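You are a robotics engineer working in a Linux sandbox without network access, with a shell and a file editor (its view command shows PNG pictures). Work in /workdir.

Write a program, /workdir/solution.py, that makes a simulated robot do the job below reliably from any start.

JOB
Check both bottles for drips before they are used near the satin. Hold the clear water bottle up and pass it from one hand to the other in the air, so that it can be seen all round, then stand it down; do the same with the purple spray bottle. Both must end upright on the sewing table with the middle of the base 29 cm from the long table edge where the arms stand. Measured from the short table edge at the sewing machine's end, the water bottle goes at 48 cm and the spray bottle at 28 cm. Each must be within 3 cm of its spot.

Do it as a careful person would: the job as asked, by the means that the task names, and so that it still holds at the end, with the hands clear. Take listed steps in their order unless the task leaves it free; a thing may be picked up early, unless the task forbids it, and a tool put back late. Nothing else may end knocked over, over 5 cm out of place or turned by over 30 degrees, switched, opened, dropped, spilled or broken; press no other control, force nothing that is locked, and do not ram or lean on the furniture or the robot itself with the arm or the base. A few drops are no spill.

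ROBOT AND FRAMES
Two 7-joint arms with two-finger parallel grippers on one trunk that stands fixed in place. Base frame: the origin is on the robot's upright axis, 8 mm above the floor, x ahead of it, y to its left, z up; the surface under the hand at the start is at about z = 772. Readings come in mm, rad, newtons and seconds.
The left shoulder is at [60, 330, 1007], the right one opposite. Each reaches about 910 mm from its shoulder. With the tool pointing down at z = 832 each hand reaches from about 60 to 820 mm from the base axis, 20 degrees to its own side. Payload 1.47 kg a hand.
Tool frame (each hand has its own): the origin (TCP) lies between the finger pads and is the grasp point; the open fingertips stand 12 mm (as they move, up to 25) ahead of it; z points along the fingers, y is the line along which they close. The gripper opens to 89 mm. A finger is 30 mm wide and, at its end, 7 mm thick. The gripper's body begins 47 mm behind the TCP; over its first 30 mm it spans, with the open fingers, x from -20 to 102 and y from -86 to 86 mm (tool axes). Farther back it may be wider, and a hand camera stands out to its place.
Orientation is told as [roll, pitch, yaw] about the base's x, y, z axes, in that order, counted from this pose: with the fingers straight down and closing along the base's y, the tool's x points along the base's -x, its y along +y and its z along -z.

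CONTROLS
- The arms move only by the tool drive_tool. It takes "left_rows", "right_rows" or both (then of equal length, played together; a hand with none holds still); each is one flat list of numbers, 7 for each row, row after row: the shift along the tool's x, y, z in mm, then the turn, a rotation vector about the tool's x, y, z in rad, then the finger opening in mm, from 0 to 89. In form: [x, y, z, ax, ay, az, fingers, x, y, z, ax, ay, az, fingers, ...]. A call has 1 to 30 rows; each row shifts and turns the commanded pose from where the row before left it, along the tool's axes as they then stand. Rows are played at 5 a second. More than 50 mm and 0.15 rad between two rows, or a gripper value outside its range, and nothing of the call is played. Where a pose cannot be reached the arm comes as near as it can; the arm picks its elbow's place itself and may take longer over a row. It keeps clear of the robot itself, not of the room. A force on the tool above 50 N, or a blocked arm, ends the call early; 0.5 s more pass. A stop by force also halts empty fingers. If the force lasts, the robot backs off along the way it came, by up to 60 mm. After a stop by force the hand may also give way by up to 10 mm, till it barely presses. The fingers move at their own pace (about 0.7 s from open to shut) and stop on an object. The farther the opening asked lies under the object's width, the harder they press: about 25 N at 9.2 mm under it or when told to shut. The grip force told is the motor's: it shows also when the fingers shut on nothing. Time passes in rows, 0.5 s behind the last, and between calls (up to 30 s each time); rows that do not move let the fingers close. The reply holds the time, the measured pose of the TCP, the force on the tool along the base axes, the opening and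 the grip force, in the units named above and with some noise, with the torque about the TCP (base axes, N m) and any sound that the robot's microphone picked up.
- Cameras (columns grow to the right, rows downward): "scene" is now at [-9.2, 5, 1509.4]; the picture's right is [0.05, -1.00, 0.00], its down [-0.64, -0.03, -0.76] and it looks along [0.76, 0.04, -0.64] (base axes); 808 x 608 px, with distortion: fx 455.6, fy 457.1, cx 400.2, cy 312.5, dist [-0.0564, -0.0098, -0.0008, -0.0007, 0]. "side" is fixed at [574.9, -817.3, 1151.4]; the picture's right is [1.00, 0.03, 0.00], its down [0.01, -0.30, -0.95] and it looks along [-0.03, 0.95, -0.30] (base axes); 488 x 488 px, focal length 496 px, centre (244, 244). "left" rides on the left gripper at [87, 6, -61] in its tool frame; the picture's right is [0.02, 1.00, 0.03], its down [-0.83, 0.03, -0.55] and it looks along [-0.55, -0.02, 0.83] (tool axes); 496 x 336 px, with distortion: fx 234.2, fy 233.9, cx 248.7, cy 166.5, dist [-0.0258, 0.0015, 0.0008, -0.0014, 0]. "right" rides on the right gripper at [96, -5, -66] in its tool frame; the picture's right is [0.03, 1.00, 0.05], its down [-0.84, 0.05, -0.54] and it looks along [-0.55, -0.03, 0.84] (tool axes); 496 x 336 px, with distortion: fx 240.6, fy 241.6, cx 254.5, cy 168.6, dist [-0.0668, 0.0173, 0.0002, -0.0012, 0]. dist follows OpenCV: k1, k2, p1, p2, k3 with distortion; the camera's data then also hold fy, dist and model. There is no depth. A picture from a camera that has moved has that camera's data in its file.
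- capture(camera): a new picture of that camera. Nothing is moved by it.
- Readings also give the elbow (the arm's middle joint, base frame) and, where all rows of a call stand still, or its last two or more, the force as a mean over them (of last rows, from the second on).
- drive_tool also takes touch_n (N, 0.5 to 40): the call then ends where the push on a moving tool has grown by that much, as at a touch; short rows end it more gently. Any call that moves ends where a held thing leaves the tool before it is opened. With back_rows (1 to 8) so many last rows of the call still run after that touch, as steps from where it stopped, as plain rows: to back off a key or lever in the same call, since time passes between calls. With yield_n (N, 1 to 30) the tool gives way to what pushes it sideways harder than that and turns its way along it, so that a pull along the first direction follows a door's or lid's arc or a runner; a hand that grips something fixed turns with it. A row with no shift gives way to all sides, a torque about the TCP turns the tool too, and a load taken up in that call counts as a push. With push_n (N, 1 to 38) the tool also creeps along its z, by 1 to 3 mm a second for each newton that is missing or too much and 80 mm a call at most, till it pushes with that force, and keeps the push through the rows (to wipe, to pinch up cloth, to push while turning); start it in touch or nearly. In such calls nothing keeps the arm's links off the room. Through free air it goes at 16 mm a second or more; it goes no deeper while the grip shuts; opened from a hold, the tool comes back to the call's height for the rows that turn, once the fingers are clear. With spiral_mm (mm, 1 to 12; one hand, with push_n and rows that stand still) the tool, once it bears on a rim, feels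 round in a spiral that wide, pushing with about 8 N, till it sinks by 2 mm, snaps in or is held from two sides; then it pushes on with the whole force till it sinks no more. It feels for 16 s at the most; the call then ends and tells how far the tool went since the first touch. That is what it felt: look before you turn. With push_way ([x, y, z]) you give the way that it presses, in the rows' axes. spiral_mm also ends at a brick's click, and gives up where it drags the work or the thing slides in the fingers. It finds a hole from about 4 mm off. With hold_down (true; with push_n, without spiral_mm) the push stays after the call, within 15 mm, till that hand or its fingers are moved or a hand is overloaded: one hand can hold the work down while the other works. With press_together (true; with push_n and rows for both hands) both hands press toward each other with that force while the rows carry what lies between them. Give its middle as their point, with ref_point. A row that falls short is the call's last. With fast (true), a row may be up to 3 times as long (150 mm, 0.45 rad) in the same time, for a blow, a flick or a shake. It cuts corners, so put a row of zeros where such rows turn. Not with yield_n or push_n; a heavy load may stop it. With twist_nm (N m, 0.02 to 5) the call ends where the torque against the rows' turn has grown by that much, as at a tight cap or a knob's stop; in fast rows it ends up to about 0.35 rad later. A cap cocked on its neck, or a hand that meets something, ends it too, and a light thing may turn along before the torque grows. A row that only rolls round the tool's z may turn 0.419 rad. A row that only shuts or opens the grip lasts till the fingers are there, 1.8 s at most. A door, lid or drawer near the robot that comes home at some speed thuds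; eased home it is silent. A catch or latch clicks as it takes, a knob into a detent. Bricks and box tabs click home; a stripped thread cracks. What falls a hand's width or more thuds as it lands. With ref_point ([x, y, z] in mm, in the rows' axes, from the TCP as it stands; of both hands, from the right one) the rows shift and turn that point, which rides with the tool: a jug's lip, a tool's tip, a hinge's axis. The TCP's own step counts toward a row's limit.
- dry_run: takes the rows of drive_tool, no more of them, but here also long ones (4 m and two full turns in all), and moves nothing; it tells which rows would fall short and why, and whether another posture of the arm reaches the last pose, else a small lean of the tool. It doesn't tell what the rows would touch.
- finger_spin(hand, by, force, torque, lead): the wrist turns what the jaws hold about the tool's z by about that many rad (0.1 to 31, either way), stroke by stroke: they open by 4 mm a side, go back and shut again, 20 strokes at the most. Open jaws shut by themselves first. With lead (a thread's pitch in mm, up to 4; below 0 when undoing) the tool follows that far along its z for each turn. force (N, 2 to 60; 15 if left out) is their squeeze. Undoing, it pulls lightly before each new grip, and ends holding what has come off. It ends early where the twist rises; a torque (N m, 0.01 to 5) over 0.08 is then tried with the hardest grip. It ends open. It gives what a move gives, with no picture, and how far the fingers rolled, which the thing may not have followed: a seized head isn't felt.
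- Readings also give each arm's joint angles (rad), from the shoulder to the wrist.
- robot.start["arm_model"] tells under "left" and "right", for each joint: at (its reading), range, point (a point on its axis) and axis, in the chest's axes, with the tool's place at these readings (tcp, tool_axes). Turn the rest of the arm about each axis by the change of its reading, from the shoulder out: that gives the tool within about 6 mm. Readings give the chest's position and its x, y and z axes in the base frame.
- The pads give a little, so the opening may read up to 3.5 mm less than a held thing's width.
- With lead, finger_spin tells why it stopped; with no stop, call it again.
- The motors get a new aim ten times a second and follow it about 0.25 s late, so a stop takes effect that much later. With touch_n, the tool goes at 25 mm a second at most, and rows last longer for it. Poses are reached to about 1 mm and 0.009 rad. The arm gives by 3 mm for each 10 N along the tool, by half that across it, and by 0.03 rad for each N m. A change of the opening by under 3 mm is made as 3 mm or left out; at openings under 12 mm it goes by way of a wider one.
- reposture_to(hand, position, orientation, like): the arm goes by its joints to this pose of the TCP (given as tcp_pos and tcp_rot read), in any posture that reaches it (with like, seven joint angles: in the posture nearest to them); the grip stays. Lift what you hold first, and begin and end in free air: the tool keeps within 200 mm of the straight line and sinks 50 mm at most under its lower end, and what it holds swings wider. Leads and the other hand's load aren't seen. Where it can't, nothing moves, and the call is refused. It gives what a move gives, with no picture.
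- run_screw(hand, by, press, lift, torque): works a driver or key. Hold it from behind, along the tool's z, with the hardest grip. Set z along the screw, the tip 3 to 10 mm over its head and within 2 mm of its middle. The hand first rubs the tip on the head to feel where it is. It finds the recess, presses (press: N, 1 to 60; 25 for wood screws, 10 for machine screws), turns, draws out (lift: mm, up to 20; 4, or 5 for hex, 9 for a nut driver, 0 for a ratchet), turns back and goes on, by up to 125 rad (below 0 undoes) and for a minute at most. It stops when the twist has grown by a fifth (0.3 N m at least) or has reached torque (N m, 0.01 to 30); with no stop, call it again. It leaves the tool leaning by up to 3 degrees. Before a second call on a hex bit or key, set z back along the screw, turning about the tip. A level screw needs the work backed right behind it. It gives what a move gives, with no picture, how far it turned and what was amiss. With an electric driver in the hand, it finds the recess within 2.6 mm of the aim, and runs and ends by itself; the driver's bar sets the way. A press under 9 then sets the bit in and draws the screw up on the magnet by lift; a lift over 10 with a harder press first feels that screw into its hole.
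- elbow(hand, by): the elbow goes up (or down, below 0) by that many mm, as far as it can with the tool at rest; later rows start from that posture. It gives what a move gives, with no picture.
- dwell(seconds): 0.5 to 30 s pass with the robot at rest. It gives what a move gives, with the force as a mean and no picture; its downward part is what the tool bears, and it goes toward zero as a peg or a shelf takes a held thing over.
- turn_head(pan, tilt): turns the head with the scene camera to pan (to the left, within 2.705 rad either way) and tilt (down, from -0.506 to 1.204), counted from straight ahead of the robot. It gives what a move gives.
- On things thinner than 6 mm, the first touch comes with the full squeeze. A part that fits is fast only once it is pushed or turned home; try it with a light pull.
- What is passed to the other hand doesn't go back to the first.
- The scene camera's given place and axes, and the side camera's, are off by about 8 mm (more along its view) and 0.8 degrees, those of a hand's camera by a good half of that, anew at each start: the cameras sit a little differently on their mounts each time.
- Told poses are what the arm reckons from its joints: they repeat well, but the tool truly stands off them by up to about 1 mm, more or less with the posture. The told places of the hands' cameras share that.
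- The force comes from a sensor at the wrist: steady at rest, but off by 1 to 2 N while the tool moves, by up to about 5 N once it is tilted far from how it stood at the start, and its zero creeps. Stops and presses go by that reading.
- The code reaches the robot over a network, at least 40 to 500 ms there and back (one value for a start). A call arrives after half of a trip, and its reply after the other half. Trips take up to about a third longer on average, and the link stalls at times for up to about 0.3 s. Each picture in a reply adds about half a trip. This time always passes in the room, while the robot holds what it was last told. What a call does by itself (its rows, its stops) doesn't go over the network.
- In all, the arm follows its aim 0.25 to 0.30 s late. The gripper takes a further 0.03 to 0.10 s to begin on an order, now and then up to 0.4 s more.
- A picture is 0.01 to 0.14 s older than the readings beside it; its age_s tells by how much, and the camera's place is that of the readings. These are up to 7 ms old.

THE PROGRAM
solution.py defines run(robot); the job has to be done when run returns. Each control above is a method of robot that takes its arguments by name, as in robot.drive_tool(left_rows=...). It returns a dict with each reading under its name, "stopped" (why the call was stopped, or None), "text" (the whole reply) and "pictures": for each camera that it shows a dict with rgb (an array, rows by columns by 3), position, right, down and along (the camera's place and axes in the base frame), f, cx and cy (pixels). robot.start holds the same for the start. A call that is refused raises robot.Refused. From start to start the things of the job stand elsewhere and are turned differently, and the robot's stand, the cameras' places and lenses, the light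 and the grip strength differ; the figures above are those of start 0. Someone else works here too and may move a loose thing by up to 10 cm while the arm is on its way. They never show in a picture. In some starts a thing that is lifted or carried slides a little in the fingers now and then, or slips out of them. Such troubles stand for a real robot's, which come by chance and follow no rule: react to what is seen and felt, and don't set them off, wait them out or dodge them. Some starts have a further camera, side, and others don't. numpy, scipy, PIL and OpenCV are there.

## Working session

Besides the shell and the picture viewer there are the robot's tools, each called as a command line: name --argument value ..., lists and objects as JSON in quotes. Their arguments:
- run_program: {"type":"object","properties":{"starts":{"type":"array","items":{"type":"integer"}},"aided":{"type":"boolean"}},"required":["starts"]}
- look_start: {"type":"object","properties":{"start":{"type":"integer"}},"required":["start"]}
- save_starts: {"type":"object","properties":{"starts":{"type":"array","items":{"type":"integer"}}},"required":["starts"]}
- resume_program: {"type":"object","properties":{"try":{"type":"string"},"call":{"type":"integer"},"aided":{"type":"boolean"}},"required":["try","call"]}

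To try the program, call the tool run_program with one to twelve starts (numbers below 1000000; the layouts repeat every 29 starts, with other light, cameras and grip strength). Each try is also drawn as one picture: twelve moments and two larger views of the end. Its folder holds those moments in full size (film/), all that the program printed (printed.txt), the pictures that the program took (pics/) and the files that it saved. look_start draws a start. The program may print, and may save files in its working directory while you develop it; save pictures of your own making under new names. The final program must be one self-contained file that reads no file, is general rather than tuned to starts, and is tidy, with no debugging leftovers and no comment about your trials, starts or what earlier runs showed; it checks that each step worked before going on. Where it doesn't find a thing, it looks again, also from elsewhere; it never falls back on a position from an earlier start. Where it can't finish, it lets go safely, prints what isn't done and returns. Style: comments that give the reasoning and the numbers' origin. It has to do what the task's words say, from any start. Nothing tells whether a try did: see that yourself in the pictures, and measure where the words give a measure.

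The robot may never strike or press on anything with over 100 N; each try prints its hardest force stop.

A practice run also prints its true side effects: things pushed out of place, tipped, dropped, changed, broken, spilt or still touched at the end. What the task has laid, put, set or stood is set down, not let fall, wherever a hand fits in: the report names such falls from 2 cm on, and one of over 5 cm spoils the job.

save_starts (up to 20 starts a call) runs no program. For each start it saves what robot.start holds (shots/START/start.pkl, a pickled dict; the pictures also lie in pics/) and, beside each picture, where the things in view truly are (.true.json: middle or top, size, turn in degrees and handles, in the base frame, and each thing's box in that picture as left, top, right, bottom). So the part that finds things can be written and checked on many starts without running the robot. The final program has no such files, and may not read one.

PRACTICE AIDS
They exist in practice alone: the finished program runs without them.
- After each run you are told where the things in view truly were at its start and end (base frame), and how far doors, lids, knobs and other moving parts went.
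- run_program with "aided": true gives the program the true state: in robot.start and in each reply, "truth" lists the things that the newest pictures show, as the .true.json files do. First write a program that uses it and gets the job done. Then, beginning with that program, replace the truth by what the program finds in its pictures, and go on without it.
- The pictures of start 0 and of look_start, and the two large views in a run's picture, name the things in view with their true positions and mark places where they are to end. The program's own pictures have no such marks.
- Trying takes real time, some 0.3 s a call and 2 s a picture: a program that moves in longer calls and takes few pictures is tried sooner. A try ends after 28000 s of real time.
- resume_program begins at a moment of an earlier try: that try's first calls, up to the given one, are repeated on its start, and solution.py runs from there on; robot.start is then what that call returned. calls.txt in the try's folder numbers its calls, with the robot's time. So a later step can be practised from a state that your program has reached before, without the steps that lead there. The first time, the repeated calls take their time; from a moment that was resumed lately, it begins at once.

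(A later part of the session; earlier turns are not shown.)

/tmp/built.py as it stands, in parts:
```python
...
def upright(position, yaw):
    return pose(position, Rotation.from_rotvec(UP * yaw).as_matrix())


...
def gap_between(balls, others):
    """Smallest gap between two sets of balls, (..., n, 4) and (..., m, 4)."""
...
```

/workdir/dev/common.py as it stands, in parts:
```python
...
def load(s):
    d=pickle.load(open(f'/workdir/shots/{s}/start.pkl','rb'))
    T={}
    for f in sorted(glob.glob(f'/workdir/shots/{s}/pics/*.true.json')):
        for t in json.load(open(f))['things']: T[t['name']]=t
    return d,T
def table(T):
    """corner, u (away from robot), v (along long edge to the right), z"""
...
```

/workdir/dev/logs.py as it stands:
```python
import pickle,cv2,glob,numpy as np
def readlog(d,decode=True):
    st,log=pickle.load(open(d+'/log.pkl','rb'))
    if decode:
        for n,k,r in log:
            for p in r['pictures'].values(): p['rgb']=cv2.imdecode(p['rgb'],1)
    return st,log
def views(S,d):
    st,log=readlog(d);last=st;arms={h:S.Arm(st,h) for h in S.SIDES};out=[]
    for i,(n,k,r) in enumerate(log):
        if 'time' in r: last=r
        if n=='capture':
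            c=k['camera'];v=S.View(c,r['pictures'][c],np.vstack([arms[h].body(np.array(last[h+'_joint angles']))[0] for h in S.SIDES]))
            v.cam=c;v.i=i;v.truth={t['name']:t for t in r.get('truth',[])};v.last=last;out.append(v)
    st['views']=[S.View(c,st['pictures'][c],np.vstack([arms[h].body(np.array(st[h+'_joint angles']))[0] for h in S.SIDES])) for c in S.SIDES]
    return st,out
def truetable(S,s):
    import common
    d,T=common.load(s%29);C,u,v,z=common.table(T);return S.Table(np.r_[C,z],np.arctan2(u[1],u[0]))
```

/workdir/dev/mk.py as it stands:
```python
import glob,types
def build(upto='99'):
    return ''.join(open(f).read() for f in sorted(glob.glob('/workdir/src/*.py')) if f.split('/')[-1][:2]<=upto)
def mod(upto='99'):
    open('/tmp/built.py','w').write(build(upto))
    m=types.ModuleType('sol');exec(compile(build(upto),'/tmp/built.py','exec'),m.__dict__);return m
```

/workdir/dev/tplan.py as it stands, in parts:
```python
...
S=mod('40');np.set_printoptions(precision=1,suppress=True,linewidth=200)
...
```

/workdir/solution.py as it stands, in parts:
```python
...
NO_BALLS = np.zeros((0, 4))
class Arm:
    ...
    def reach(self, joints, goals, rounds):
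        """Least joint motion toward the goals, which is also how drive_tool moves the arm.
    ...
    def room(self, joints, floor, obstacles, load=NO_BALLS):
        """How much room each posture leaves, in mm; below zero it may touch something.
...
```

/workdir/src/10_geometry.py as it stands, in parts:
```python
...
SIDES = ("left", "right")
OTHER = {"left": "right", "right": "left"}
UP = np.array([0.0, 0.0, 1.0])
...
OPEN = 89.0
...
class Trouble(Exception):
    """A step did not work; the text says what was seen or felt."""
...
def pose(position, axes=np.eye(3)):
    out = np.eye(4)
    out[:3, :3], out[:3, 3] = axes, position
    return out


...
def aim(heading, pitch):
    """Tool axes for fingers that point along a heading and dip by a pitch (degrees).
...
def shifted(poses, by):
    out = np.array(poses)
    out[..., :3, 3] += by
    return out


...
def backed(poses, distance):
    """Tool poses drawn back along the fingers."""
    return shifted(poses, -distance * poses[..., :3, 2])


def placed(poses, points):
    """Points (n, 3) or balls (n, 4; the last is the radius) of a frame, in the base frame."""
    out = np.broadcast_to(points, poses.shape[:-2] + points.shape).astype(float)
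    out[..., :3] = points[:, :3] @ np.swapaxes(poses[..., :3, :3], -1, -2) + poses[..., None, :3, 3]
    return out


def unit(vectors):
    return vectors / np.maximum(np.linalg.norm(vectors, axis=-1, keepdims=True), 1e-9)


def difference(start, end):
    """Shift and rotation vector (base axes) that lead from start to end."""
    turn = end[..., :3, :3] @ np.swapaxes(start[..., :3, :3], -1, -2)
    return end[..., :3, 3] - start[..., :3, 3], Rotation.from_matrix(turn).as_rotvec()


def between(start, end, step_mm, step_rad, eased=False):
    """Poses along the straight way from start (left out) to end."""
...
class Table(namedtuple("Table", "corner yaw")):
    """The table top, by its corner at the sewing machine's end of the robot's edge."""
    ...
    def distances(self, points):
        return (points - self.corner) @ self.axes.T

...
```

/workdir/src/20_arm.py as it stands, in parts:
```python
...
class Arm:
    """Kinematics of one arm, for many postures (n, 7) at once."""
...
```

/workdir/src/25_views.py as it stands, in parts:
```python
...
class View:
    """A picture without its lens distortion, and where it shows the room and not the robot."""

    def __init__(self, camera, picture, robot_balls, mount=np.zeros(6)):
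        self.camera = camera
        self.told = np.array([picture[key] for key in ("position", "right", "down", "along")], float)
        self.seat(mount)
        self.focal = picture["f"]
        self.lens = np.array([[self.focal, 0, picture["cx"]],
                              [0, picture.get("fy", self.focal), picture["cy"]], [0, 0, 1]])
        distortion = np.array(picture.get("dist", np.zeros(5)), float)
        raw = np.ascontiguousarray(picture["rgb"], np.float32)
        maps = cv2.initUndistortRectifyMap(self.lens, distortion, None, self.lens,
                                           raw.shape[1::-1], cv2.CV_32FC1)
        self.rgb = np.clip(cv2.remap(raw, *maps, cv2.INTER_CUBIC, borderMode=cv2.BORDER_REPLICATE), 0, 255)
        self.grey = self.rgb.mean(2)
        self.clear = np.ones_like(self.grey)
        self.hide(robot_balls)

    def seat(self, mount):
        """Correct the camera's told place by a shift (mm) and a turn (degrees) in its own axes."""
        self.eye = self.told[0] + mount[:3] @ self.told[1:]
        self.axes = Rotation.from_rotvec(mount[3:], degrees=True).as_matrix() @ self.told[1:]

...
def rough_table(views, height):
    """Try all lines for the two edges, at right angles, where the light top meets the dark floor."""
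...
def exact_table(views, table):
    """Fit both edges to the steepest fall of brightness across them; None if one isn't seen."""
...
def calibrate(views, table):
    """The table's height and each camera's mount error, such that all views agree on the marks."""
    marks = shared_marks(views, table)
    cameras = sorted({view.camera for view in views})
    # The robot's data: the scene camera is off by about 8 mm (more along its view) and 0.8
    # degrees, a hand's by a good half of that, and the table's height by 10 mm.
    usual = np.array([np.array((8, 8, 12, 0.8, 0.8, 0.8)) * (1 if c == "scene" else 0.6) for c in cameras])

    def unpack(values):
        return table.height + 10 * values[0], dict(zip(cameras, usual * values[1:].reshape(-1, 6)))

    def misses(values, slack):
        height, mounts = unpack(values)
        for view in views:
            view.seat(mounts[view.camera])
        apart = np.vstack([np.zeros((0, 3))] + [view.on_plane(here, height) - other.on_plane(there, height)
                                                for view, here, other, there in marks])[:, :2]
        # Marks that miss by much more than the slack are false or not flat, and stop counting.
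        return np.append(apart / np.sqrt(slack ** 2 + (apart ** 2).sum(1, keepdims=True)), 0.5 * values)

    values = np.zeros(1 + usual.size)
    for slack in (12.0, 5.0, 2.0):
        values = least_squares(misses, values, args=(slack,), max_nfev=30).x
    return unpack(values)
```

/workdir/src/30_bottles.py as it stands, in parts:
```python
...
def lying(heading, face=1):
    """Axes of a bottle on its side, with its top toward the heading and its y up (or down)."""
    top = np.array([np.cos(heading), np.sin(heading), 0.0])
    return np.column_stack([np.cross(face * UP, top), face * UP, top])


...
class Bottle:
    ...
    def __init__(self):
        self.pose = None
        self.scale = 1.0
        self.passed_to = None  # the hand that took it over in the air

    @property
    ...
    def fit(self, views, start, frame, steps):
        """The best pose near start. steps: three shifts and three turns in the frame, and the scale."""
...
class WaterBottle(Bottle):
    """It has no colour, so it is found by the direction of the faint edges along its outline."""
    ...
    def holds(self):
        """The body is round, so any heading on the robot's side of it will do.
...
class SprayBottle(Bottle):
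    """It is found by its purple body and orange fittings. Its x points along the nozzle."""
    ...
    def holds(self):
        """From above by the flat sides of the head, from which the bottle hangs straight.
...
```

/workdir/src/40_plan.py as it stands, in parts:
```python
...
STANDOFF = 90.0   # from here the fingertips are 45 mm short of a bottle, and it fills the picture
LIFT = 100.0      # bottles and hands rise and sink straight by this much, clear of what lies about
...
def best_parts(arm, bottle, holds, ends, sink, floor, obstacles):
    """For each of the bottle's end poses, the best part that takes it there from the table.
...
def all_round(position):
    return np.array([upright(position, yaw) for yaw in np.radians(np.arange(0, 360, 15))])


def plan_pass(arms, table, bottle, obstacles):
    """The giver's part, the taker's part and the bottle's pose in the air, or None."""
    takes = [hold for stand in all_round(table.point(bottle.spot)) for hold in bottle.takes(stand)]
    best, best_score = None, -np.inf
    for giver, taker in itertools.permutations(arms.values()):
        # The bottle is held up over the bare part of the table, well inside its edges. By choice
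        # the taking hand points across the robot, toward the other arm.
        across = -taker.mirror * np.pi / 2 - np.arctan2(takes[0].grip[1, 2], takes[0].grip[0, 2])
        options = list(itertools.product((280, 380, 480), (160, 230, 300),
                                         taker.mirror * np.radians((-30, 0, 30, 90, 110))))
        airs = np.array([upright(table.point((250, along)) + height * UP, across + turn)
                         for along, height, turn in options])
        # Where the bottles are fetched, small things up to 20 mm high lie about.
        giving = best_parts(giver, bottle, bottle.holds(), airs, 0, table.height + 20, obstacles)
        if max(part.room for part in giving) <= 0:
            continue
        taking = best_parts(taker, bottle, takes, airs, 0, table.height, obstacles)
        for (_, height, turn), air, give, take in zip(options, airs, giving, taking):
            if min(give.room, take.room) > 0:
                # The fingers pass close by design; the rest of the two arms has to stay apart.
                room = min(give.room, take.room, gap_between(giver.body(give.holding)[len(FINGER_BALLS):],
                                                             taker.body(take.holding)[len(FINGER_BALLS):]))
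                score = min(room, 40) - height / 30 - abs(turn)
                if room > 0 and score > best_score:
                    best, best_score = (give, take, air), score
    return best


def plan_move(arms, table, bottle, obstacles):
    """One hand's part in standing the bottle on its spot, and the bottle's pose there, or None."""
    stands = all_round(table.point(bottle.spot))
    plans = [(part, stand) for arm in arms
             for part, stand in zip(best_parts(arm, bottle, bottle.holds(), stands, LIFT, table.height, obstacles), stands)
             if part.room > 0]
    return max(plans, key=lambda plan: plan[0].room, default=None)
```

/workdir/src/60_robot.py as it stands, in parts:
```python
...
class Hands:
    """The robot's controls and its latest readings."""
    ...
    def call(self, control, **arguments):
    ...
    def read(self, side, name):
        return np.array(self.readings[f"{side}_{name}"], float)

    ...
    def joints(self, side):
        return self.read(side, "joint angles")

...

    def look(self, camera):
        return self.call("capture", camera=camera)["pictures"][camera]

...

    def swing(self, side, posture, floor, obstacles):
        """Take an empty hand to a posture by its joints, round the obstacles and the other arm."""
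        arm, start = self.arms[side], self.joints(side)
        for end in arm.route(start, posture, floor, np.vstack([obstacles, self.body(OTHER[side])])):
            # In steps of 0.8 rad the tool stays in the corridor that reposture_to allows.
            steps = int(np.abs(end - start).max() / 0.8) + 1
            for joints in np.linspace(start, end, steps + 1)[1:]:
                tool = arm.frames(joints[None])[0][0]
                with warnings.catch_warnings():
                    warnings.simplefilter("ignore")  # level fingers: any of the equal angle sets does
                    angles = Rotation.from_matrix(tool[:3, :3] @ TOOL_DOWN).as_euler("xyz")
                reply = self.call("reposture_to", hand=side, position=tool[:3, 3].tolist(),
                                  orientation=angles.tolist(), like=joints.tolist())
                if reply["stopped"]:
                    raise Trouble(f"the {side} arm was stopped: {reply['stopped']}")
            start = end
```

```bash
cd /workdir && grep -h REFUSED runs/00*/out.txt; cat > src/00_doc.py <<'E'
"""Pass the water bottle, then the spray bottle, from hand to hand and stand each on its spot.

The robot measures the table's edges, and then works in rounds: it looks where both bottles
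are, does the first thing that is still lacking, and takes its hands out of the way again. So
a bottle that was moved, slipped out or ended off its spot is simply taken up in the next round.
Lengths are in mm; a pose is a 4 x 4 matrix, in the base frame unless another is named.
"""
E
python - <<'E'
p='/workdir/src/30_bottles.py';s=open(p).read()
s=s.replace('''        self.passed_to = None  # the hand that took it over in the air
''','''        self.hand = None  # the one that held it last
        self.passed = False
''')
open(p,'w').write(s)
p='/workdir/src/40_plan.py';s=open(p).read()
s=s.replace("def plan_pass(arms, table,","def plan_pass(arms, sides, table,").replace("    for giver, taker in itertools.permutations(arms.values()):\n","    for giver, taker in ((arms[side], arms[OTHER[side]]) for side in sides):\n")
a=s.index('def plan_move')
s=s[:a]+'''def plan_move(arms, sides, table, bottle, obstacles):
    """One hand's part in standing the bottle on its spot, and the bottle's pose there, or None."""
    stands = all_round(table.point(bottle.spot))
    plans = []
    for side in sides:
        plans += zip(best_parts(arms[side], bottle, bottle.holds(), stands, LIFT, table.height, obstacles), stands)
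    best = max(plans, key=lambda plan: plan[0].room)
    return best if best[0].room > 0 else None


'''
open(p,'w').write(s)
p='/workdir/src/60_robot.py';s=open(p).read()
a=s.index('    def look(self');b=s.index('    def swing')
s=s[:a]+'''    def drive(self, side, goal, speed, **guard):
        """Drive the tool straight toward a pose (mm/s); gives why it stopped early, or None."""
        poses = [self.tool(side)]
        poses += between(poses[0], goal, speed / 5, 0.12, eased=not guard)  # 5 rows a second
        rows = []
        for before, after in zip(poses, poses[1:]):
            shift, turn = difference(before, after)
            rows.append([*shift @ before[:3, :3], *turn @ before[:3, :3], self.opening[side]])
        for first in range(0, len(rows), 30):
            flat = [float(value) for row in rows[first:first + 30] for value in row]
            stopped = self.call("drive_tool", **{f"{side}_rows": flat}, **guard)["stopped"]
            if stopped:
                return stopped
        return None

    def move(self, side, goal, speed=120.0):
        stopped = self.drive(side, goal, speed)
        shift, turn = difference(self.tool(side), goal)
        if stopped or np.linalg.norm(shift) > 8 or np.linalg.norm(turn) > 0.06:
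            raise Trouble(f"the {side} hand stopped: {stopped or 'it did not reach its pose'}")

    def fingers(self, side, opening):
        self.opening[side] = opening
        self.call("drive_tool", **{f"{side}_rows": ([0.0] * 6 + [opening]) * 3})

    def is_full(self, side):
        """Empty fingers come to within a millimetre of the opening asked."""
        return self.read(side, "finger_gap") > self.opening[side] + 2.5

'''+s[b:]
open(p,'w').write(s)
E
cat > src/70_job.py <<'E'
# -------------------------------------------------------------------- looking

def gaze(eye, target):
    """The tool's pose for a look with its camera, which sits over it and looks 33 degrees lower."""
    sight = unit(np.subtract(target, eye))
    axes = aim(np.degrees(np.arctan2(sight[1], sight[0])), np.degrees(np.arcsin(-sight[2])) - 33)
    return pose(eye - axes @ (92, 0, -64), axes)


class Workplace:
    """What the robot knows of the table and the bottles, and how it finds that out."""
    ABOUT_HEIGHT = 778.0  # the table's, give or take a centimetre, till the cameras tell better
    # Balls (from the long edge, from the short edge, height, radius) that keep the arms out of
    # the table's far part, with the spools, the sewing machine and the heap of satin.
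    KEEP_OUT = np.array([(950, 50, 120, 230), (950, 250, 120, 230), (950, 450, 120, 230), (780, 800, -60, 260)])

    def __init__(self, hands):
        self.hands = hands
        self.table = None
        self.mounts = {camera: np.zeros(6) for camera in CAMERAS}
        self.bottles = (WaterBottle(), SprayBottle())  # in the job's order

    def obstacles(self, without=None):
        if self.table is None:
            return NO_BALLS
        far = np.column_stack([self.table.point(self.KEEP_OUT[:, :2]) + self.KEEP_OUT[:, 2:3] * UP,
                               self.KEEP_OUT[:, 3]])
        return np.vstack([far] + [placed(bottle.pose, bottle.balls) for bottle in self.bottles
                                  if bottle is not without and bottle.pose is not None])

    @property
    def floor(self):
        """The arms swing above this: above the bottles' tops while one's place isn't known."""
        height = self.ABOUT_HEIGHT if self.table is None else self.table.height
        return height + 250 * any(bottle.pose is None for bottle in self.bottles)

    def swing(self, side, posture):
        self.hands.swing(side, posture, self.floor, self.obstacles())

    def point_camera(self, side, eye, target):
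        arm, now, goal = self.hands.arms[side], self.hands.joints(side), gaze(eye, target)[None]
        nearest, miss = arm.reach(now[None], goal, 25)
        postures = np.vstack([arm.postures(goal, 80)[0], nearest[miss < 1]])
        if not len(postures):
            raise Trouble(f"the {side} hand can't reach a place to look from")
        score = (np.minimum(arm.room(postures, self.floor, self.obstacles()), 40)
                 - 10 * np.linalg.norm(postures - now, axis=1))
        if np.abs(postures[score.argmax()] - now).max() > 0.05:
            self.swing(side, postures[score.argmax()])

    def park(self, side):
        """High up and to its side, a hand is out of the way and its camera sees the whole work."""
        self.point_camera(side, (400, 60 + 340 * self.hands.arms[side].mirror, 1280), (520, 60, self.ABOUT_HEIGHT))

    def views(self, cameras=CAMERAS, pictures=None):
        body = np.vstack([self.hands.body(side) for side in SIDES])
        return [View(camera, (pictures or self.hands.call("capture", camera=camera)["pictures"])[camera],
                     body, self.mounts[camera]) for camera in cameras]

    def views_down(self, over):
        """Each hand looks nearly straight down on a point, so that the table's height matters little."""
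        views = []
        for side, point in zip(SIDES, over):
            self.point_camera(side, np.add(point, (-40, 40 * self.hands.arms[side].mirror, 440)), point)
            views += self.views([side])
        return views

    def views_across(self, target, cameras=CAMERAS):
        """Both hands look at a point on the table, from the robot's side and from left and right."""
        for side in SIDES:
            eye = (np.clip(target[0] - 210, 300, 600), target[1] + 200 * self.hands.arms[side].mirror, 1200)
            self.point_camera(side, eye, target + 100 * UP)
        return self.views(cameras)

    def survey(self):
        """Measure the table's edges and height, and how the cameras sit on their mounts."""
        views = self.views(SIDES, self.hands.readings["pictures"])
        self.hands.call("turn_head", pan=0.1, tilt=0.85)
        for side in SIDES:  # the hands may begin just over a bottle
            tool = self.hands.tool(side)
            self.hands.move(side, shifted(tool, (self.floor + 150 - tool[2, 3]) * UP), 200)
        for side in SIDES:
            self.park(side)
        views += self.views()
        rough = rough_table(views[-3:], self.ABOUT_HEIGHT)
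        for inset in (80, 30, 130):  # each further look is from another place
            if rough is None:
                down = self.views_down([(260 + inset, y, self.ABOUT_HEIGHT) for y in (260, -160)])
                rough = rough_table(down, self.ABOUT_HEIGHT)
                continue
            down = self.views_down(rough.point([(inset, 90), (inset, 510)]))
            far = self.views_across(rough.point((540, 300)), SIDES)
            height, self.mounts = calibrate(views + down + far, rough)
            self.table = exact_table(down, Table(np.append(rough.corner[:2], height), rough.yaw))
            if self.table is not None:
                return
            rough = rough_table(down, height)
        raise Trouble("the table's edges were not found")

    def sight(self, bottle, views, fallen):
        """Take the bottle's pose from the views, if they show it; fallen: it may also be lying."""
        seen = bottle.sight(views, self.table, fallen)
        if seen is None:
            return False
        bottle.pose = seen.pose
        return seen

    def find_bottles(self):
        """Look for both bottles with the hands parked, and from other places if that fails."""
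        for side in SIDES:
            self.park(side)
        parked = self.views()
        for bottle in self.bottles:
            bottle.pose = None
        for target in (None, (500, 300), (150, 250), (300, 650)):
            views = parked if target is None else parked + self.views_across(self.table.point(target), SIDES)
            for bottle in self.bottles:
                seen = bottle.sight(views, self.table, fallen=True) if bottle.pose is None else None
                if seen:
                    _, bottle.pose, bottle.scale = seen
            if all(bottle.pose is not None for bottle in self.bottles):
                break
        for side in SIDES:
            self.park(side)


# -------------------------------------------------------------------- the job

class Job:
    TRIES = 7       # for each bottle: enough for a few mishaps, each of which may cost two rounds
    NEAR = 15.0     # half of the 30 mm allowed; the other half is for the errors of measuring

    def __init__(self, robot):
        self.hands = Hands(robot)
        self.place = Workplace(self.hands)
        self.held = {}  # for each full hand: the bottle and the hold

    def lack(self, bottle):
        """What is still wrong with a bottle, or None."""
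        if bottle.pose is None:
            return "was not found"
        if not bottle.stands:
            return "is lying on its side"
        if not bottle.passed:
            return "has not been passed from hand to hand"
        off = np.linalg.norm(self.place.table.distances(bottle.pose[:3, 3]) - bottle.spot)
        return f"stands {off:.0f} mm from its spot" if off > self.NEAR else None

    def plan(self, planner, bottle):
        """The hand that had the bottle last goes on with it if it can: it isn't handed back."""
        for sides in [SIDES] if bottle.hand is None else [[bottle.hand], [OTHER[bottle.hand]]]:
            plan = planner(self.hands.arms, sides, self.place.table, bottle, self.place.obstacles(bottle))
            if plan:
                return plan
        return None

    def grasp(self, side, bottle, hold):
        self.hands.fingers(side, bottle.SHUT)
        gap = self.hands.read(side, "finger_gap")
        if not self.hands.is_full(side) or abs(gap - hold.width) > 0.15 * hold.width + 5:
            raise Trouble(f"the {side} fingers shut to {gap:.0f} mm instead of {hold.width:.0f}")
        self.held[side] = bottle, hold

    def release(self, side):
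        self.hands.fingers(side, OPEN)
        self.held.pop(side, None)
        self.hands.move(side, backed(self.hands.tool(side), STANDOFF), 100)

    def rise(self, side):
        self.hands.drive(side, shifted(self.hands.tool(side), LIFT * UP), 150)

    def check_hold(self, side):
        if not self.hands.is_full(side):
            raise Trouble(f"it is no longer in the {side} hand")

    def carry(self, side, goal, speed=120.0):
        bottle, hold = self.held[side]
        self.hands.move(side, goal @ hold.grip, speed)
        self.check_hold(side)
        bottle.pose = goal

    def regard(self, side):
        """See how the bottle now sits: it can slide along the pads, and turn between them."""
        bottle, hold = self.held[side]
        tool = self.hands.tool(side)
        bottle.pose = bottle.fit(self.place.views(), tool @ np.linalg.inv(hold.grip), tool,
                                 (3, 0, 3, 0, 0.03, 0, 0)).pose
        self.held[side] = bottle, hold._replace(grip=np.linalg.inv(bottle.pose) @ tool)

    def fetch(self, bottle, part):
        """Come to the bottle in stages, with a look before each since it may be moved, and lift it."""
        side, planned = part.side, bottle.pose
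        turned = np.linalg.inv(planned) @ part.hold.stand
        self.place.swing(side, part.near_table)
        for distance in (STANDOFF, 0):
            seen = bottle.sight(self.place.views(), self.place.table, fallen=not bottle.stands)
            if not seen or np.abs(placed(seen.pose, bottle.balls) - placed(planned, bottle.balls)).max() > 20:
                bottle.pose = seen.pose if seen else None
                raise Trouble("it is no longer seen where it was")
            stand = seen.pose @ turned
            self.hands.move(side, backed(stand @ part.hold.grip, distance), 100)
        self.grasp(side, bottle, part.hold._replace(stand=stand))
        bottle.hand = side
        self.carry(side, shifted(stand, LIFT * UP))

    def lower(self, side, height):
        """Sink till the table is felt, which should be with the tool at this height."""
        for _ in range(3):
            before = self.hands.tool(side)
            # 3 N is just over the force reading's error; at 12 mm/s the late stop does no harm.
            touched = self.hands.drive(side, shifted(before, (height - 20 - before[2, 3]) * UP), 12, touch_n=3.0)
            self.check_hold(side)
            now = self.hands.tool(side)[2, 3]
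            # A touch that comes too early counts only if it comes again at the same height.
            if touched and (now < height + 8 or now > before[2, 3] - 2):
                return
        raise Trouble("the table was not felt under it")

    def set_down(self, side, stand):
        self.carry(side, shifted(stand, LIFT * UP), 150)
        self.regard(side)
        self.carry(side, shifted(stand, 25 * UP), 80)
        bottle, hold = self.held[side]
        self.lower(side, (stand @ hold.grip)[2, 3])
        bottle.pose = stand
        self.release(side)
        self.rise(side)

    def pass_on(self, bottle, give, take, air):
        self.fetch(bottle, give)
        self.carry(give.side, air, 150)
        self.place.swing(take.side, take.near_air)
        self.regard(give.side)
        self.hands.move(take.side, bottle.pose @ take.hold.grip, 100)
        self.grasp(take.side, bottle, take.hold)
        self.release(give.side)
        self.check_hold(take.side)
        bottle.hand, bottle.passed = take.side, True
        self.place.park(give.side)
        self.set_down(take.side, take.hold.stand)

    def advance(self, bottle):
        """Pass the bottle; one that lies, was passed or can't be from there is stood on its spot."""
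        plan = self.plan(plan_pass, bottle) if bottle.stands and not bottle.passed else None
        if plan:
            self.pass_on(bottle, *plan)
            return
        plan = self.plan(plan_move, bottle)
        if not plan:
            raise Trouble("no way was found to reach it")
        part, stand = plan
        self.fetch(bottle, part)
        self.set_down(part.side, stand)

    def let_go(self):
        """After a mishap: put down what is still held, and get the open hands clear."""
        self.hands.call("dwell", seconds=0.5)  # fresh readings
        for side in sorted(SIDES, key=lambda side: side in self.held and self.hands.is_full(side)):
            bottle, hold = self.held.get(side, (None, None))
            if bottle and self.hands.is_full(side) and OTHER[side] not in self.held:
                self.place.park(OTHER[side])
                try:
                    self.set_down(side, hold.stand)
                    continue
                except Trouble:
                    if side in self.held and self.hands.is_full(side):  # then right where it is
                        self.lower(side, (hold.stand @ hold.grip)[2, 3])
            if bottle and OTHER[side] not in self.held:
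                bottle.pose = None
            self.hands.fingers(side, OPEN)
            self.held.pop(side, None)
            if self.hands.tool(side)[2, 3] < self.place.table.height + 330 or OTHER[side] in self.held:
                self.hands.drive(side, backed(self.hands.tool(side), STANDOFF), 100)
                self.rise(side)

    def work(self):
        tries = dict.fromkeys(self.place.bottles, self.TRIES)
        while True:
            self.place.find_bottles()
            bottle = next((b for b in self.place.bottles if b.pose is not None and self.lack(b) and tries[b]), None)
            if bottle is None:
                return
            tries[bottle] -= 1
            try:
                self.advance(bottle)
            except Trouble as trouble:
                print(f"With the {bottle.name}: {trouble}.")
                self.let_go()


def run(robot):
    job = Job(robot)
    try:
        job.place.survey()
        job.work()
    except Trouble as trouble:
        print(f"Stopped: {trouble}.")
    for bottle in job.place.bottles:
        lack = job.lack(bottle)
        print(f"Not done: the {bottle.name} {lack}." if lack else f"The {bottle.name} was passed and is on its spot.")
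E
python - <<'E'
p='/workdir/src/70_job.py';s=open(p).read()
a=s.index('    def sight(self, bottle');b=s.index('    def find_bottles')
s=s[:a]+s[b:];open(p,'w').write(s)
p='/workdir/src/10_geometry.py';s=open(p).read()
s=s.replace('OTHER = {','CAMERAS = ("scene", *SIDES)\nOTHER = {');open(p,'w').write(s)
p='/workdir/src/25_views.py';s=open(p).read()
s=s.replace("robot_balls, mount=np.zeros(6))","robot_balls, mount)")
s=s.replace('''    def unpack(values):
        return table.height + 10 * values[0], dict(zip(cameras, usual * values[1:].reshape(-1, 6)))

    def misses(values, slack):
        height, mounts = unpack(values)
        for view in views:
            view.seat(mounts[view.camera])
''','''    def apply(values):
        mounts = dict(zip(cameras, usual * values[1:].reshape(-1, 6)))
        for view in views:
            view.seat(mounts[view.camera])
        return table.height + 10 * values[0], mounts

    def misses(values, slack):
        height = apply(values)[0]
''').replace("return unpack(values)","return apply(values)")
open(p,'w').write(s)
p='/workdir/dev/logs.py';s=open(p).read()
s=s.replace("angles']))[0] for h in S.SIDES]))","angles'])) for h in S.SIDES]),np.zeros(6))");open(p,'w').write(s)
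E
cat > dev/trace.py <<'E'


def _trace():
    import time
    def wrap(cls, name, after):
        f = getattr(cls, name)
        def g(self, *a, **k):
            t0 = time.process_time(); r = f(self, *a, **k); after(self, r, time.process_time() - t0, *a, **k); return r
        setattr(cls, name, g)
    def ang(P): return np.degrees([np.arctan2(P[1, 0], P[0, 0]), np.arccos(min(1, P[2, 2]))])
    wrap(Bottle, 'search', lambda s, r, dt, v, *a: print('  search', s.name, len(v), '%.2f/%.2f' % (r[0].rating, r[1]), r[0].pose[:3, 3], ang(r[0].pose), '%.3f %.1fs' % (r[0].scale, dt)))
    wrap(Workplace, 'survey', lambda s, r, dt: print('TABLE', *s.table.corner.round(1), s.table.yaw))
    wrap(Job, 'plan', lambda s, r, dt, p, b: print('PLAN t=%s' % s.hands.readings['time'], p.__name__, b.name, r and [(x.side, round(x.room)) for x in r[:-1]], r and (s.place.table.distances(r[-1][:3, 3]), round(r[-1][2, 3] - s.place.table.height)), '%.1fs' % dt))
    wrap(Job, 'grasp', lambda s, r, dt, side, b, h: print('  grasp', side, b.name, s.hands.read(side, 'finger_gap'), round(h.width), s.hands.read(side, 'grasp_force'), s.hands.read(side, 'force')))
    wrap(Job, 'lower', lambda s, r, dt, side, h: print('  lower off %.1f' % (s.hands.tool(side)[2, 3] - h)))
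    f = Job.regard
    def regard(s, side):
        b, h = s.held[side]; f(s, side); g = s.held[side][1].grip
        sh, tu = difference(h.grip, g); print('  regard', side, b.name, sh, np.degrees(tu))
    Job.regard = regard
_trace()
E
cat > dev/b.sh <<'E'
cd /workdir/dev; cat ../src/*.py "$@" trace.py logwrap.py > ../solution.py; python -m pyflakes ../solution.py 2>/dev/null; python -c "import ast;ast.parse(open('../solution.py').read())"
E
sh dev/b.sh; cat dev/tplan.py
```

```text
from mk import *;from common import *;import time,sys
S=mod('40');np.set_printoptions(precision=1,suppress=True,linewidth=200)
for s in map(int,sys.argv[1:]):
    d,T=load(s);C,u,v,z=table(T);tb=S.Table(np.r_[C,z],np.arctan2(u[1],u[0]))
    arms={h:S.Arm(d,h) for h in S.SIDES}
    w=S.WaterBottle();w.pose=S.upright([*T['water bottle']['centre'][:2],z],0)
    t=T['small spray bottle'];p=S.SprayBottle();p.scale=t['size'][2]/230;p.pose=S.upright([*t['centre'][:2],z],np.radians(t['yaw']+180))@S.pose([-8.5,0,0])
    for b,o in((w,p),(p,w)):
        t0=time.time()
        try: P=S.plan_pass(arms,tb,b,S.placed(o.pose,o.balls))
        except S.Trouble as e: print(s,e);continue
        hd=lambda T:int(np.degrees(np.arctan2(T[1,2]+T[1,0],T[0,2]+T[0,0])))
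        print(s,b.name[:5],P.giver.side,'%.0f'%P.score,tb.distances(P.air[:3,3]),int(P.air[2,3]-z),'g',hd(P.giver.stand@P.giver.grip),hd(P.air@P.giver.grip),P.giver.near_table,'t',hd(P.air@P.taker.grip),hd(P.taker.stand@P.taker.grip),P.taker.near_table,'%.1fs'%(time.time()-t0))
        b.pose=P.taker.stand
```

```bash
cd /workdir/dev; cat > tplan.py <<'E'
from mk import *;from common import *;import time,sys
S=mod();np.set_printoptions(precision=1,suppress=True,linewidth=200)
mode=sys.argv[1];rng=np.random.default_rng(1)
for s in map(int,sys.argv[2:]):
    d,T=load(s);C,u,v,z=table(T);tb=S.Table(np.r_[C,z],np.arctan2(u[1],u[0]))
    arms={h:S.Arm(d,h) for h in S.SIDES};W=S.Workplace(None);W.table=tb;w,p=W.bottles
    w.pose=S.upright([*T['water bottle']['centre'][:2],z],0)
    t=T['small spray bottle'];p.scale=t['size'][2]/230;p.pose=S.upright([*t['centre'][:2],z],np.radians(t['yaw']+180))@S.pose([-8.5,0,0])
    hd=lambda T:int(np.degrees(np.arctan2(T[1,2]+T[1,0],T[0,2]+T[0,0])))
    o=[]
    for b in(w,p):
        t0=time.time()
        if mode=='moved':
            while 1:
                a=rng.uniform(0,6.28);P=S.shifted(b.pose,[100*np.cos(a),100*np.sin(a),0])@S.upright(0,rng.uniform(-3,3)*(b is p))
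                if tb.distances(P[:3,3]).min()>30: break
            b.pose=P
        if mode=='lying':
            while 1:
                a=rng.uniform(0,6.28);uv=rng.uniform((40,40),(560,650));b.pose=S.pose(tb.point(uv)+28*S.UP,S.lying(a,rng.choice([-1,1])))@S.pose(-100*S.UP)
                if S.gap_between(S.placed(b.pose,b.balls),W.obstacles(b))>0: break
            r=[S.plan_move(arms,[h],tb,b,W.obstacles(b)) for h in S.SIDES]
            o.append(f'{b.name[:5]} {uv} {np.degrees(a):.0f} {[x and (round(x[0].room),hd(x[1]@x[0].hold.grip)) for x in r]} {time.time()-t0:.1f}s |');b.pose=S.upright(tb.point(b.spot),0);continue
        P=S.plan_pass(arms,S.SIDES,tb,b,W.obstacles(b))
        if not P: o.append(f'NONE {tb.distances(b.pose[:3,3])} |');b.pose=S.upright(tb.point(b.spot),0);continue
        g,t,air=P
        o.append(f'{g.side[0]} {g.room:.0f} {t.room:.0f} v{tb.distances(air[:3,3])[1]:.0f} h{air[2,3]-z:.0f} g {hd(g.hold.stand@g.hold.grip)} {hd(air@g.hold.grip)} t {hd(air@t.hold.grip)} {hd(t.hold.stand@t.hold.grip)} {time.time()-t0:.1f}s |')
        b.pose=t.hold.stand
    print(s,*o)
E
export OMP_NUM_THREADS=1 OPENBLAS_NUM_THREADS=1; (python tplan.py plain $(seq 0 28) > /tmp/p1 2>&1 &  python tplan.py lying $(seq 0 24) > /tmp/p2 2>&1; wait); cat /tmp/p1 /tmp/p2
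```

```text
0 r 60 48 v480 h230 g 50 120 t -59 14 4.0s | l 74 61 v280 h160 g -97 0 t 0 -45 1.8s |
1 l 48 72 v480 h230 g 10 -60 t 119 104 4.1s | l 81 61 v280 h160 g -97 0 t 0 -30 2.0s |
2 l 43 76 v480 h230 g -80 -89 t 90 120 4.5s | r 42 42 v380 h160 g 90 90 t -89 -120 3.6s |
3 l 39 74 v480 h160 g 0 -60 t 119 120 4.7s | l 79 47 v280 h160 g -93 0 t 0 -45 2.0s |
4 l 68 81 v280 h160 g -50 -89 t 90 104 2.6s | l 54 61 v280 h160 g -87 0 t 0 -15 2.1s |
5 l 51 73 v280 h160 g -70 -89 t 90 104 3.9s | l 72 59 v280 h160 g -91 0 t 0 -45 2.0s |
6 l 55 47 v480 h160 g -70 -119 t 60 74 4.6s | l 86 48 v280 h160 g -87 0 t 0 0 2.2s |
7 l 64 73 v280 h160 g -59 -89 t 90 120 3.8s | l 50 50 v280 h160 g -93 0 t 0 -45 3.0s |
8 l 81 82 v280 h160 g -59 -89 t 90 120 4.7s | l 40 61 v280 h160 g -90 0 t 0 -30 3.5s |
9 l 72 74 v280 h160 g -59 -89 t 90 104 4.0s | r 43 51 v380 h160 g 85 60 t -119 -105 2.9s |
10 r 72 37 v480 h160 g 59 90 t -90 -45 4.0s | l 40 46 v280 h160 g -94 -20 t -20 -30 1.9s |
11 l 70 40 v480 h160 g -70 -119 t 60 59 3.7s | r 43 43 v380 h160 g 84 90 t -89 -120 3.1s |
12 l 62 75 v380 h160 g -59 -89 t 90 104 4.4s | l 69 61 v280 h160 g -87 0 t 0 -30 3.9s |
13 l 72 74 v280 h160 g -70 -89 t 90 120 4.4s | r 46 44 v380 h160 g 94 60 t -119 -120 3.5s |
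14 l 43 70 v480 h230 g 10 -60 t 119 104 4.5s | l 63 45 v280 h160 g -96 0 t 0 -45 2.2s |
15 l 51 63 v280 h160 g -70 -89 t 90 120 3.8s | l 42 43 v380 h160 g 92 -60 t -60 -45 1.8s |
16 l 40 77 v480 h160 g 0 -89 t 90 104 4.6s | l 75 61 v280 h160 g -91 0 t 0 -30 2.1s |
17 l 46 69 v480 h230 g -70 -89 t 90 120 3.7s | l 85 49 v280 h160 g -95 0 t 0 0 1.8s |
18 l 59 49 v280 h160 g -59 -89 t 90 74 4.6s | r 49 49 v380 h160 g 93 60 t -119 -120 3.4s |
19 r 52 51 v480 h160 g 19 120 t -59 -45 4.5s | l 81 52 v280 h160 g -96 0 t 0 -45 2.2s |
20 r 44 49 v480 h160 g 19 120 t -59 -45 4.0s | l 50 38 v380 h160 g -91 -20 t -20 -59 2.0s |
21 l 64 62 v280 h160 g -70 -89 t 90 120 4.6s | r 42 42 v380 h160 g 92 90 t -89 -120 3.1s |
22 l 73 73 v280 h160 g -59 -89 t 90 104 4.4s | r 50 50 v380 h160 g 92 60 t -119 -120 3.1s |
23 r 55 40 v480 h230 g 50 120 t -59 -30 4.7s | l 93 61 v280 h160 g -91 0 t 0 -30 2.5s |
24 l 67 75 v380 h160 g -70 -89 t 90 120 4.6s | r 51 51 v380 h160 g 92 60 t -119 -105 3.7s |
25 l 57 54 v480 h160 g -59 -119 t 60 74 4.9s | l 97 61 v280 h160 g -90 0 t 0 -30 2.3s |
26 l 57 44 v380 h160 g -70 -119 t 60 74 4.1s | l 82 61 v280 h160 g -86 0 t 0 -30 1.8s |
27 l 42 54 v380 h230 g -59 -89 t 90 120 4.7s | r 43 43 v380 h160 g 89 90 t -89 -120 3.8s |
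28 l 66 66 v280 h160 g -80 -89 t 90 120 4.6s | r 42 44 v380 h160 g 89 90 t -89 -120 3.3s |
0 water [534.2 127.9] 184 [None, None] 0.0s | spray [325.8  56.8] 147 [(22, 29), None] 0.6s |
1 water [211.5 520.9] 194 [(32, 0), (45, 74)] 1.1s | spray [275.8 121.8] 109 [(44, 30), None] 0.7s |
2 water [176.4 497.7] 73 [(42, 14), (45, 120)] 1.1s | spray [321.4 208.9] 261 [(57, -120), (42, -30)] 1.0s |
3 water [544.4 354.8] 58 [None, None] 0.1s | spray [443.9 413.9] 224 [None, (0, -45)] 0.3s |
4 water [ 60.6 362.4] 330 [(45, 29), (45, -45)] 1.4s | spray [373.5 560.1] 22 [None, None] 0.5s |
5 water [175.3 552.3] 213 [(10, 0), (19, -14)] 1.2s | spray [431.6 130.2] 184 [(53, -90), None] 0.5s |
6 water [395.3 520.1] 295 [None, (45, 90)] 0.5s | spray [139.5  89.7] 289 [(42, -90), (50, -15)] 1.2s |
7 water [487.9 574.7] 308 [None, (19, -90)] 0.4s | spray [ 43.7 433.9] 99 [(28, -75), (34, -45)] 1.1s |
8 water [474.5 211.9] 259 [(14, -120), None] 0.5s | spray [458.6 627.8] 230 [None, None] 0.5s |
9 water [290.8 585.8] 54 [None, (45, 74)] 0.7s | spray [ 52.7 450.8] 212 [(50, -105), (15, 44)] 1.0s |
10 water [469.9 580.2] 331 [None, (29, -90)] 0.4s | spray [439.6 169.1] 88 [None, None] 0.1s |
11 water [ 72.6 543.5] 299 [(45, 14), (9, -30)] 1.0s | spray [246.1  43.6] 64 [(50, -105), None] 0.7s |
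12 water [ 95.1 426.2] 152 [(45, -120), (45, 105)] 1.5s | spray [417.2 438.9] 137 [(8, 14), (8, -30)] 0.6s |
13 water [368.7 534.3] 312 [None, (45, 105)] 0.6s | spray [322.7 159.7] 123 [(33, 29), None] 0.7s |
14 water [436.8 465.7] 93 [None, (45, 90)] 0.5s | spray [273.2 264.3] 131 [(17, -44), (56, -44)] 1.3s |
15 water [145.7 213.1] 39 [(31, -120), (45, 119)] 1.0s | spray [339.9 632.7] 113 [None, None] 0.7s |
16 water [451.4 503.2] 279 [None, None] 0.1s | spray [398.6 345.2] 330 [None, None] 0.1s |
17 water [448.2 220. ] 182 [None, None] 0.3s | spray [313.3 130.9] 277 [(57, -105), None] 0.5s |
18 water [193.5 556.7] 145 [(45, -120), (45, 105)] 1.0s | spray [421.5 154.6] 45 [(48, -120), None] 0.5s |
19 water [477.4 277.9] 83 [None, None] 0.1s | spray [245.7 614. ] 111 [None, None] 0.9s |
20 water [553.9 502.6] 72 [None, None] 0.0s | spray [238.1 272.7] 231 [(57, -120), (23, -59)] 1.2s |
21 water [ 48.7 341.1] 181 [(8, -90), (7, 15)] 1.2s | spray [429.1 310.1] 103 [(42, -74), None] 0.6s |
22 water [510.6  50.3] 75 [None, None] 0.1s | spray [176.3 557.9] 359 [None, None] 0.8s |
23 water [459.1 424.5] 218 [None, (21, -59)] 0.3s | spray [ 53.8 312.6] 274 [(57, -120), (50, -15)] 1.5s |
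24 water [288.1 117.8] 134 [(26, 14), None] 0.9s | spray [487.9 486.7] 218 [None, (12, 14)] 0.3s |
```

run_program --starts '[8,1,11]'

```text
start 8: the program ran to its end; ended at 229 s after 142 calls; force stops 1, the hardest at 57 N; side effects: none; picture: runs/006_start8/film.png
truly, at the start (base frame, mm): water bottle middle [796.0, 117.0, 885.0], turned 90.0 degrees; table behind the tape measure top [549.0, 30.0, 784.0], turned 90.0 degrees; small spray bottle middle [311.0, 143.0, 892.0], turned 90.0 degrees; small spray bottle trigger middle [311.0, 114.0, 957.0], turned to -0.0 degrees (shut 0.0, open 20.0); upper satin facing middle [600.0, 310.0, 785.0], its own corners [[664.0, 229.0, 785.0], [663.0, 391.0, 785.0], [536.0, 391.0, 785.0], [536.0, 229.0, 785.0]], 100% lying open; lower satin facing middle [600.0, 308.0, 784.0], its own corners [[670.0, 224.0, 784.0], [669.0, 394.0, 784.0], [530.0, 393.0, 784.0], [530.0, 224.0, 784.0]], 100% lying open; tape measure middle [743.0, -15.0, 789.0], its own corners [[939.0, -266.0, 786.0], [816.0, 72.0, 784.0], [814.0, 72.0, 803.0], [928.0, -281.0, 785.0]], 79% lying open; lid middle [796.0, 117.0, 982.0], turned 90.0 degrees
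truly, at the end (base frame, mm): water bottle middle [536.0, -70.0, 885.0], turned 75.0 degrees; table behind the tape measure top [549.0, 30.0, 784.0], turned 90.0 degrees; small spray bottle middle [549.0, 132.0, 892.0], turned -180.0 degrees; lid middle [536.0, -70.0, 982.0], turned 75.0 degrees; small spray bottle trigger middle [578.0, 132.0, 957.0], turned to -0.0 degrees (shut 0.0, open 20.0); upper satin facing middle [600.0, 310.0, 785.0], its own corners [[664.0, 229.0, 785.0], [663.0, 391.0, 785.0], [536.0, 391.0, 785.0], [536.0, 229.0, 785.0]], 100% lying open; lower satin facing middle [600.0, 308.0, 784.0], its own corners [[670.0, 224.0, 784.0], [669.0, 394.0, 784.0], [530.0, 393.0, 784.0], [530.0, 224.0, 784.0]], 100% lying open
truly, parts that move: small spray bottle trigger turns from 0 (shut) to 20 (open) degrees: -0 at the start, -0 to -0 on the way, -0 at the end; presser foot lever turns from 0 (shut) to 50 (open) degrees: 0 at the start, 0 to 0 on the way, 0 at the end; presser foot slides from 0 (shut) to 8 (open) mm: 0 at the start, 0 to 0 on the way, 0 at the end

start 1: the program ran to its end; ended at 204 s after 117 calls; force stops 0; side effects: none; picture: runs/006_start1/film.png
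truly, at the start (base frame, mm): water bottle middle [820.0, 19.0, 884.0], turned 83.0 degrees; table behind the tape measure top [565.0, -36.0, 783.0], turned 83.0 degrees; small spray bottle middle [485.0, 250.0, 902.0], turned 83.0 degrees; small spray bottle trigger middle [481.0, 218.0, 974.0], turned to -0.0 degrees (shut 0.0, open 20.0); upper satin facing middle [649.0, 236.0, 784.0], its own corners [[703.0, 148.0, 784.0], [722.0, 308.0, 784.0], [595.0, 324.0, 784.0], [576.0, 163.0, 784.0]], 100% lying open; lower satin facing middle [649.0, 234.0, 783.0], its own corners [[708.0, 141.0, 783.0], [728.0, 310.0, 783.0], [590.0, 327.0, 783.0], [570.0, 158.0, 783.0]], 100% lying open
truly, at the end (base frame, mm): water bottle middle [538.0, -133.0, 884.0], turned 173.0 degrees; table behind the tape measure top [565.0, -36.0, 783.0], turned 83.0 degrees; small spray bottle middle [575.0, 60.0, 902.0], turned 150.0 degrees; lid middle [538.0, -133.0, 981.0], turned 173.0 degrees; small spray bottle trigger middle [603.0, 43.0, 974.0], turned to -0.0 degrees (shut 0.0, open 20.0)
truly, parts that move: small spray bottle trigger turns from 0 (shut) to 20 (open) degrees: -0 at the start, -0 to -0 on the way, -0 at the end; presser foot slides from 0 (shut) to 8 (open) mm: 0 at the start, 0 to 0 on the way, 0 at the end; presser foot lever turns from 0 (shut) to 50 (open) degrees: 0 at the start, 0 to 0 on the way, 0 at the end; needle bar slides from 0 (shut) to 21 (open) mm: 0 at the start, 0 to 0 on the way, 0 at the end

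start 11: the program ran to its end; ended at 150 s after 105 calls; force stops 0; side effects: none; picture: runs/006_start11/film.png
truly, at the start (base frame, mm): water bottle middle [776.0, 19.0, 876.0], turned 85.0 degrees; table behind the tape measure top [522.0, -47.0, 775.0], turned 85.0 degrees; small spray bottle middle [413.0, 64.0, 890.0], turned 85.0 degrees; small spray bottle trigger middle [410.0, 33.0, 959.0], turned to -0.0 degrees (shut 0.0, open 20.0); upper satin facing middle [596.0, 229.0, 776.0], its own corners [[653.0, 143.0, 776.0], [666.0, 304.0, 776.0], [539.0, 314.0, 776.0], [526.0, 153.0, 776.0]], 100% lying open; lower satin facing middle [596.0, 227.0, 775.0], its own corners [[658.0, 136.0, 775.0], [672.0, 306.0, 775.0], [533.0, 317.0, 775.0], [520.0, 148.0, 775.0]], 100% lying open; lid middle [776.0, 19.0, 973.0], turned 85.0 degrees; dark trimming middle [730.0, 23.0, 775.0], its own corners [[737.0, 11.0, 775.0], [733.0, 38.0, 775.0], [721.0, 28.0, 775.0], [720.0, 16.0, 775.0]], 100% lying open
truly, at the end (base frame, mm): water bottle middle [500.0, -138.0, 876.0], turned 81.0 degrees; table behind the tape measure top [522.0, -47.0, 775.0], turned 85.0 degrees; small spray bottle middle [510.0, 43.0, 890.0], turned 60.0 degrees; lid middle [500.0, -138.0, 973.0], turned 81.0 degrees; small spray bottle trigger middle [495.0, 16.0, 959.0], turned to -0.0 degrees (shut 0.0, open 20.0)
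truly, parts that move: small spray bottle trigger turns from 0 (shut) to 20 (open) degrees: -0 at the start, -0 to -0 on the way, -0 at the end; presser foot slides from 0 (shut) to 8 (open) mm: 0 at the start, 0 to 0 on the way, 0 at the end; presser foot lever turns from 0 (shut) to 50 (open) degrees: 0 at the start, 0 to 0 on the way, 0 at the end
```

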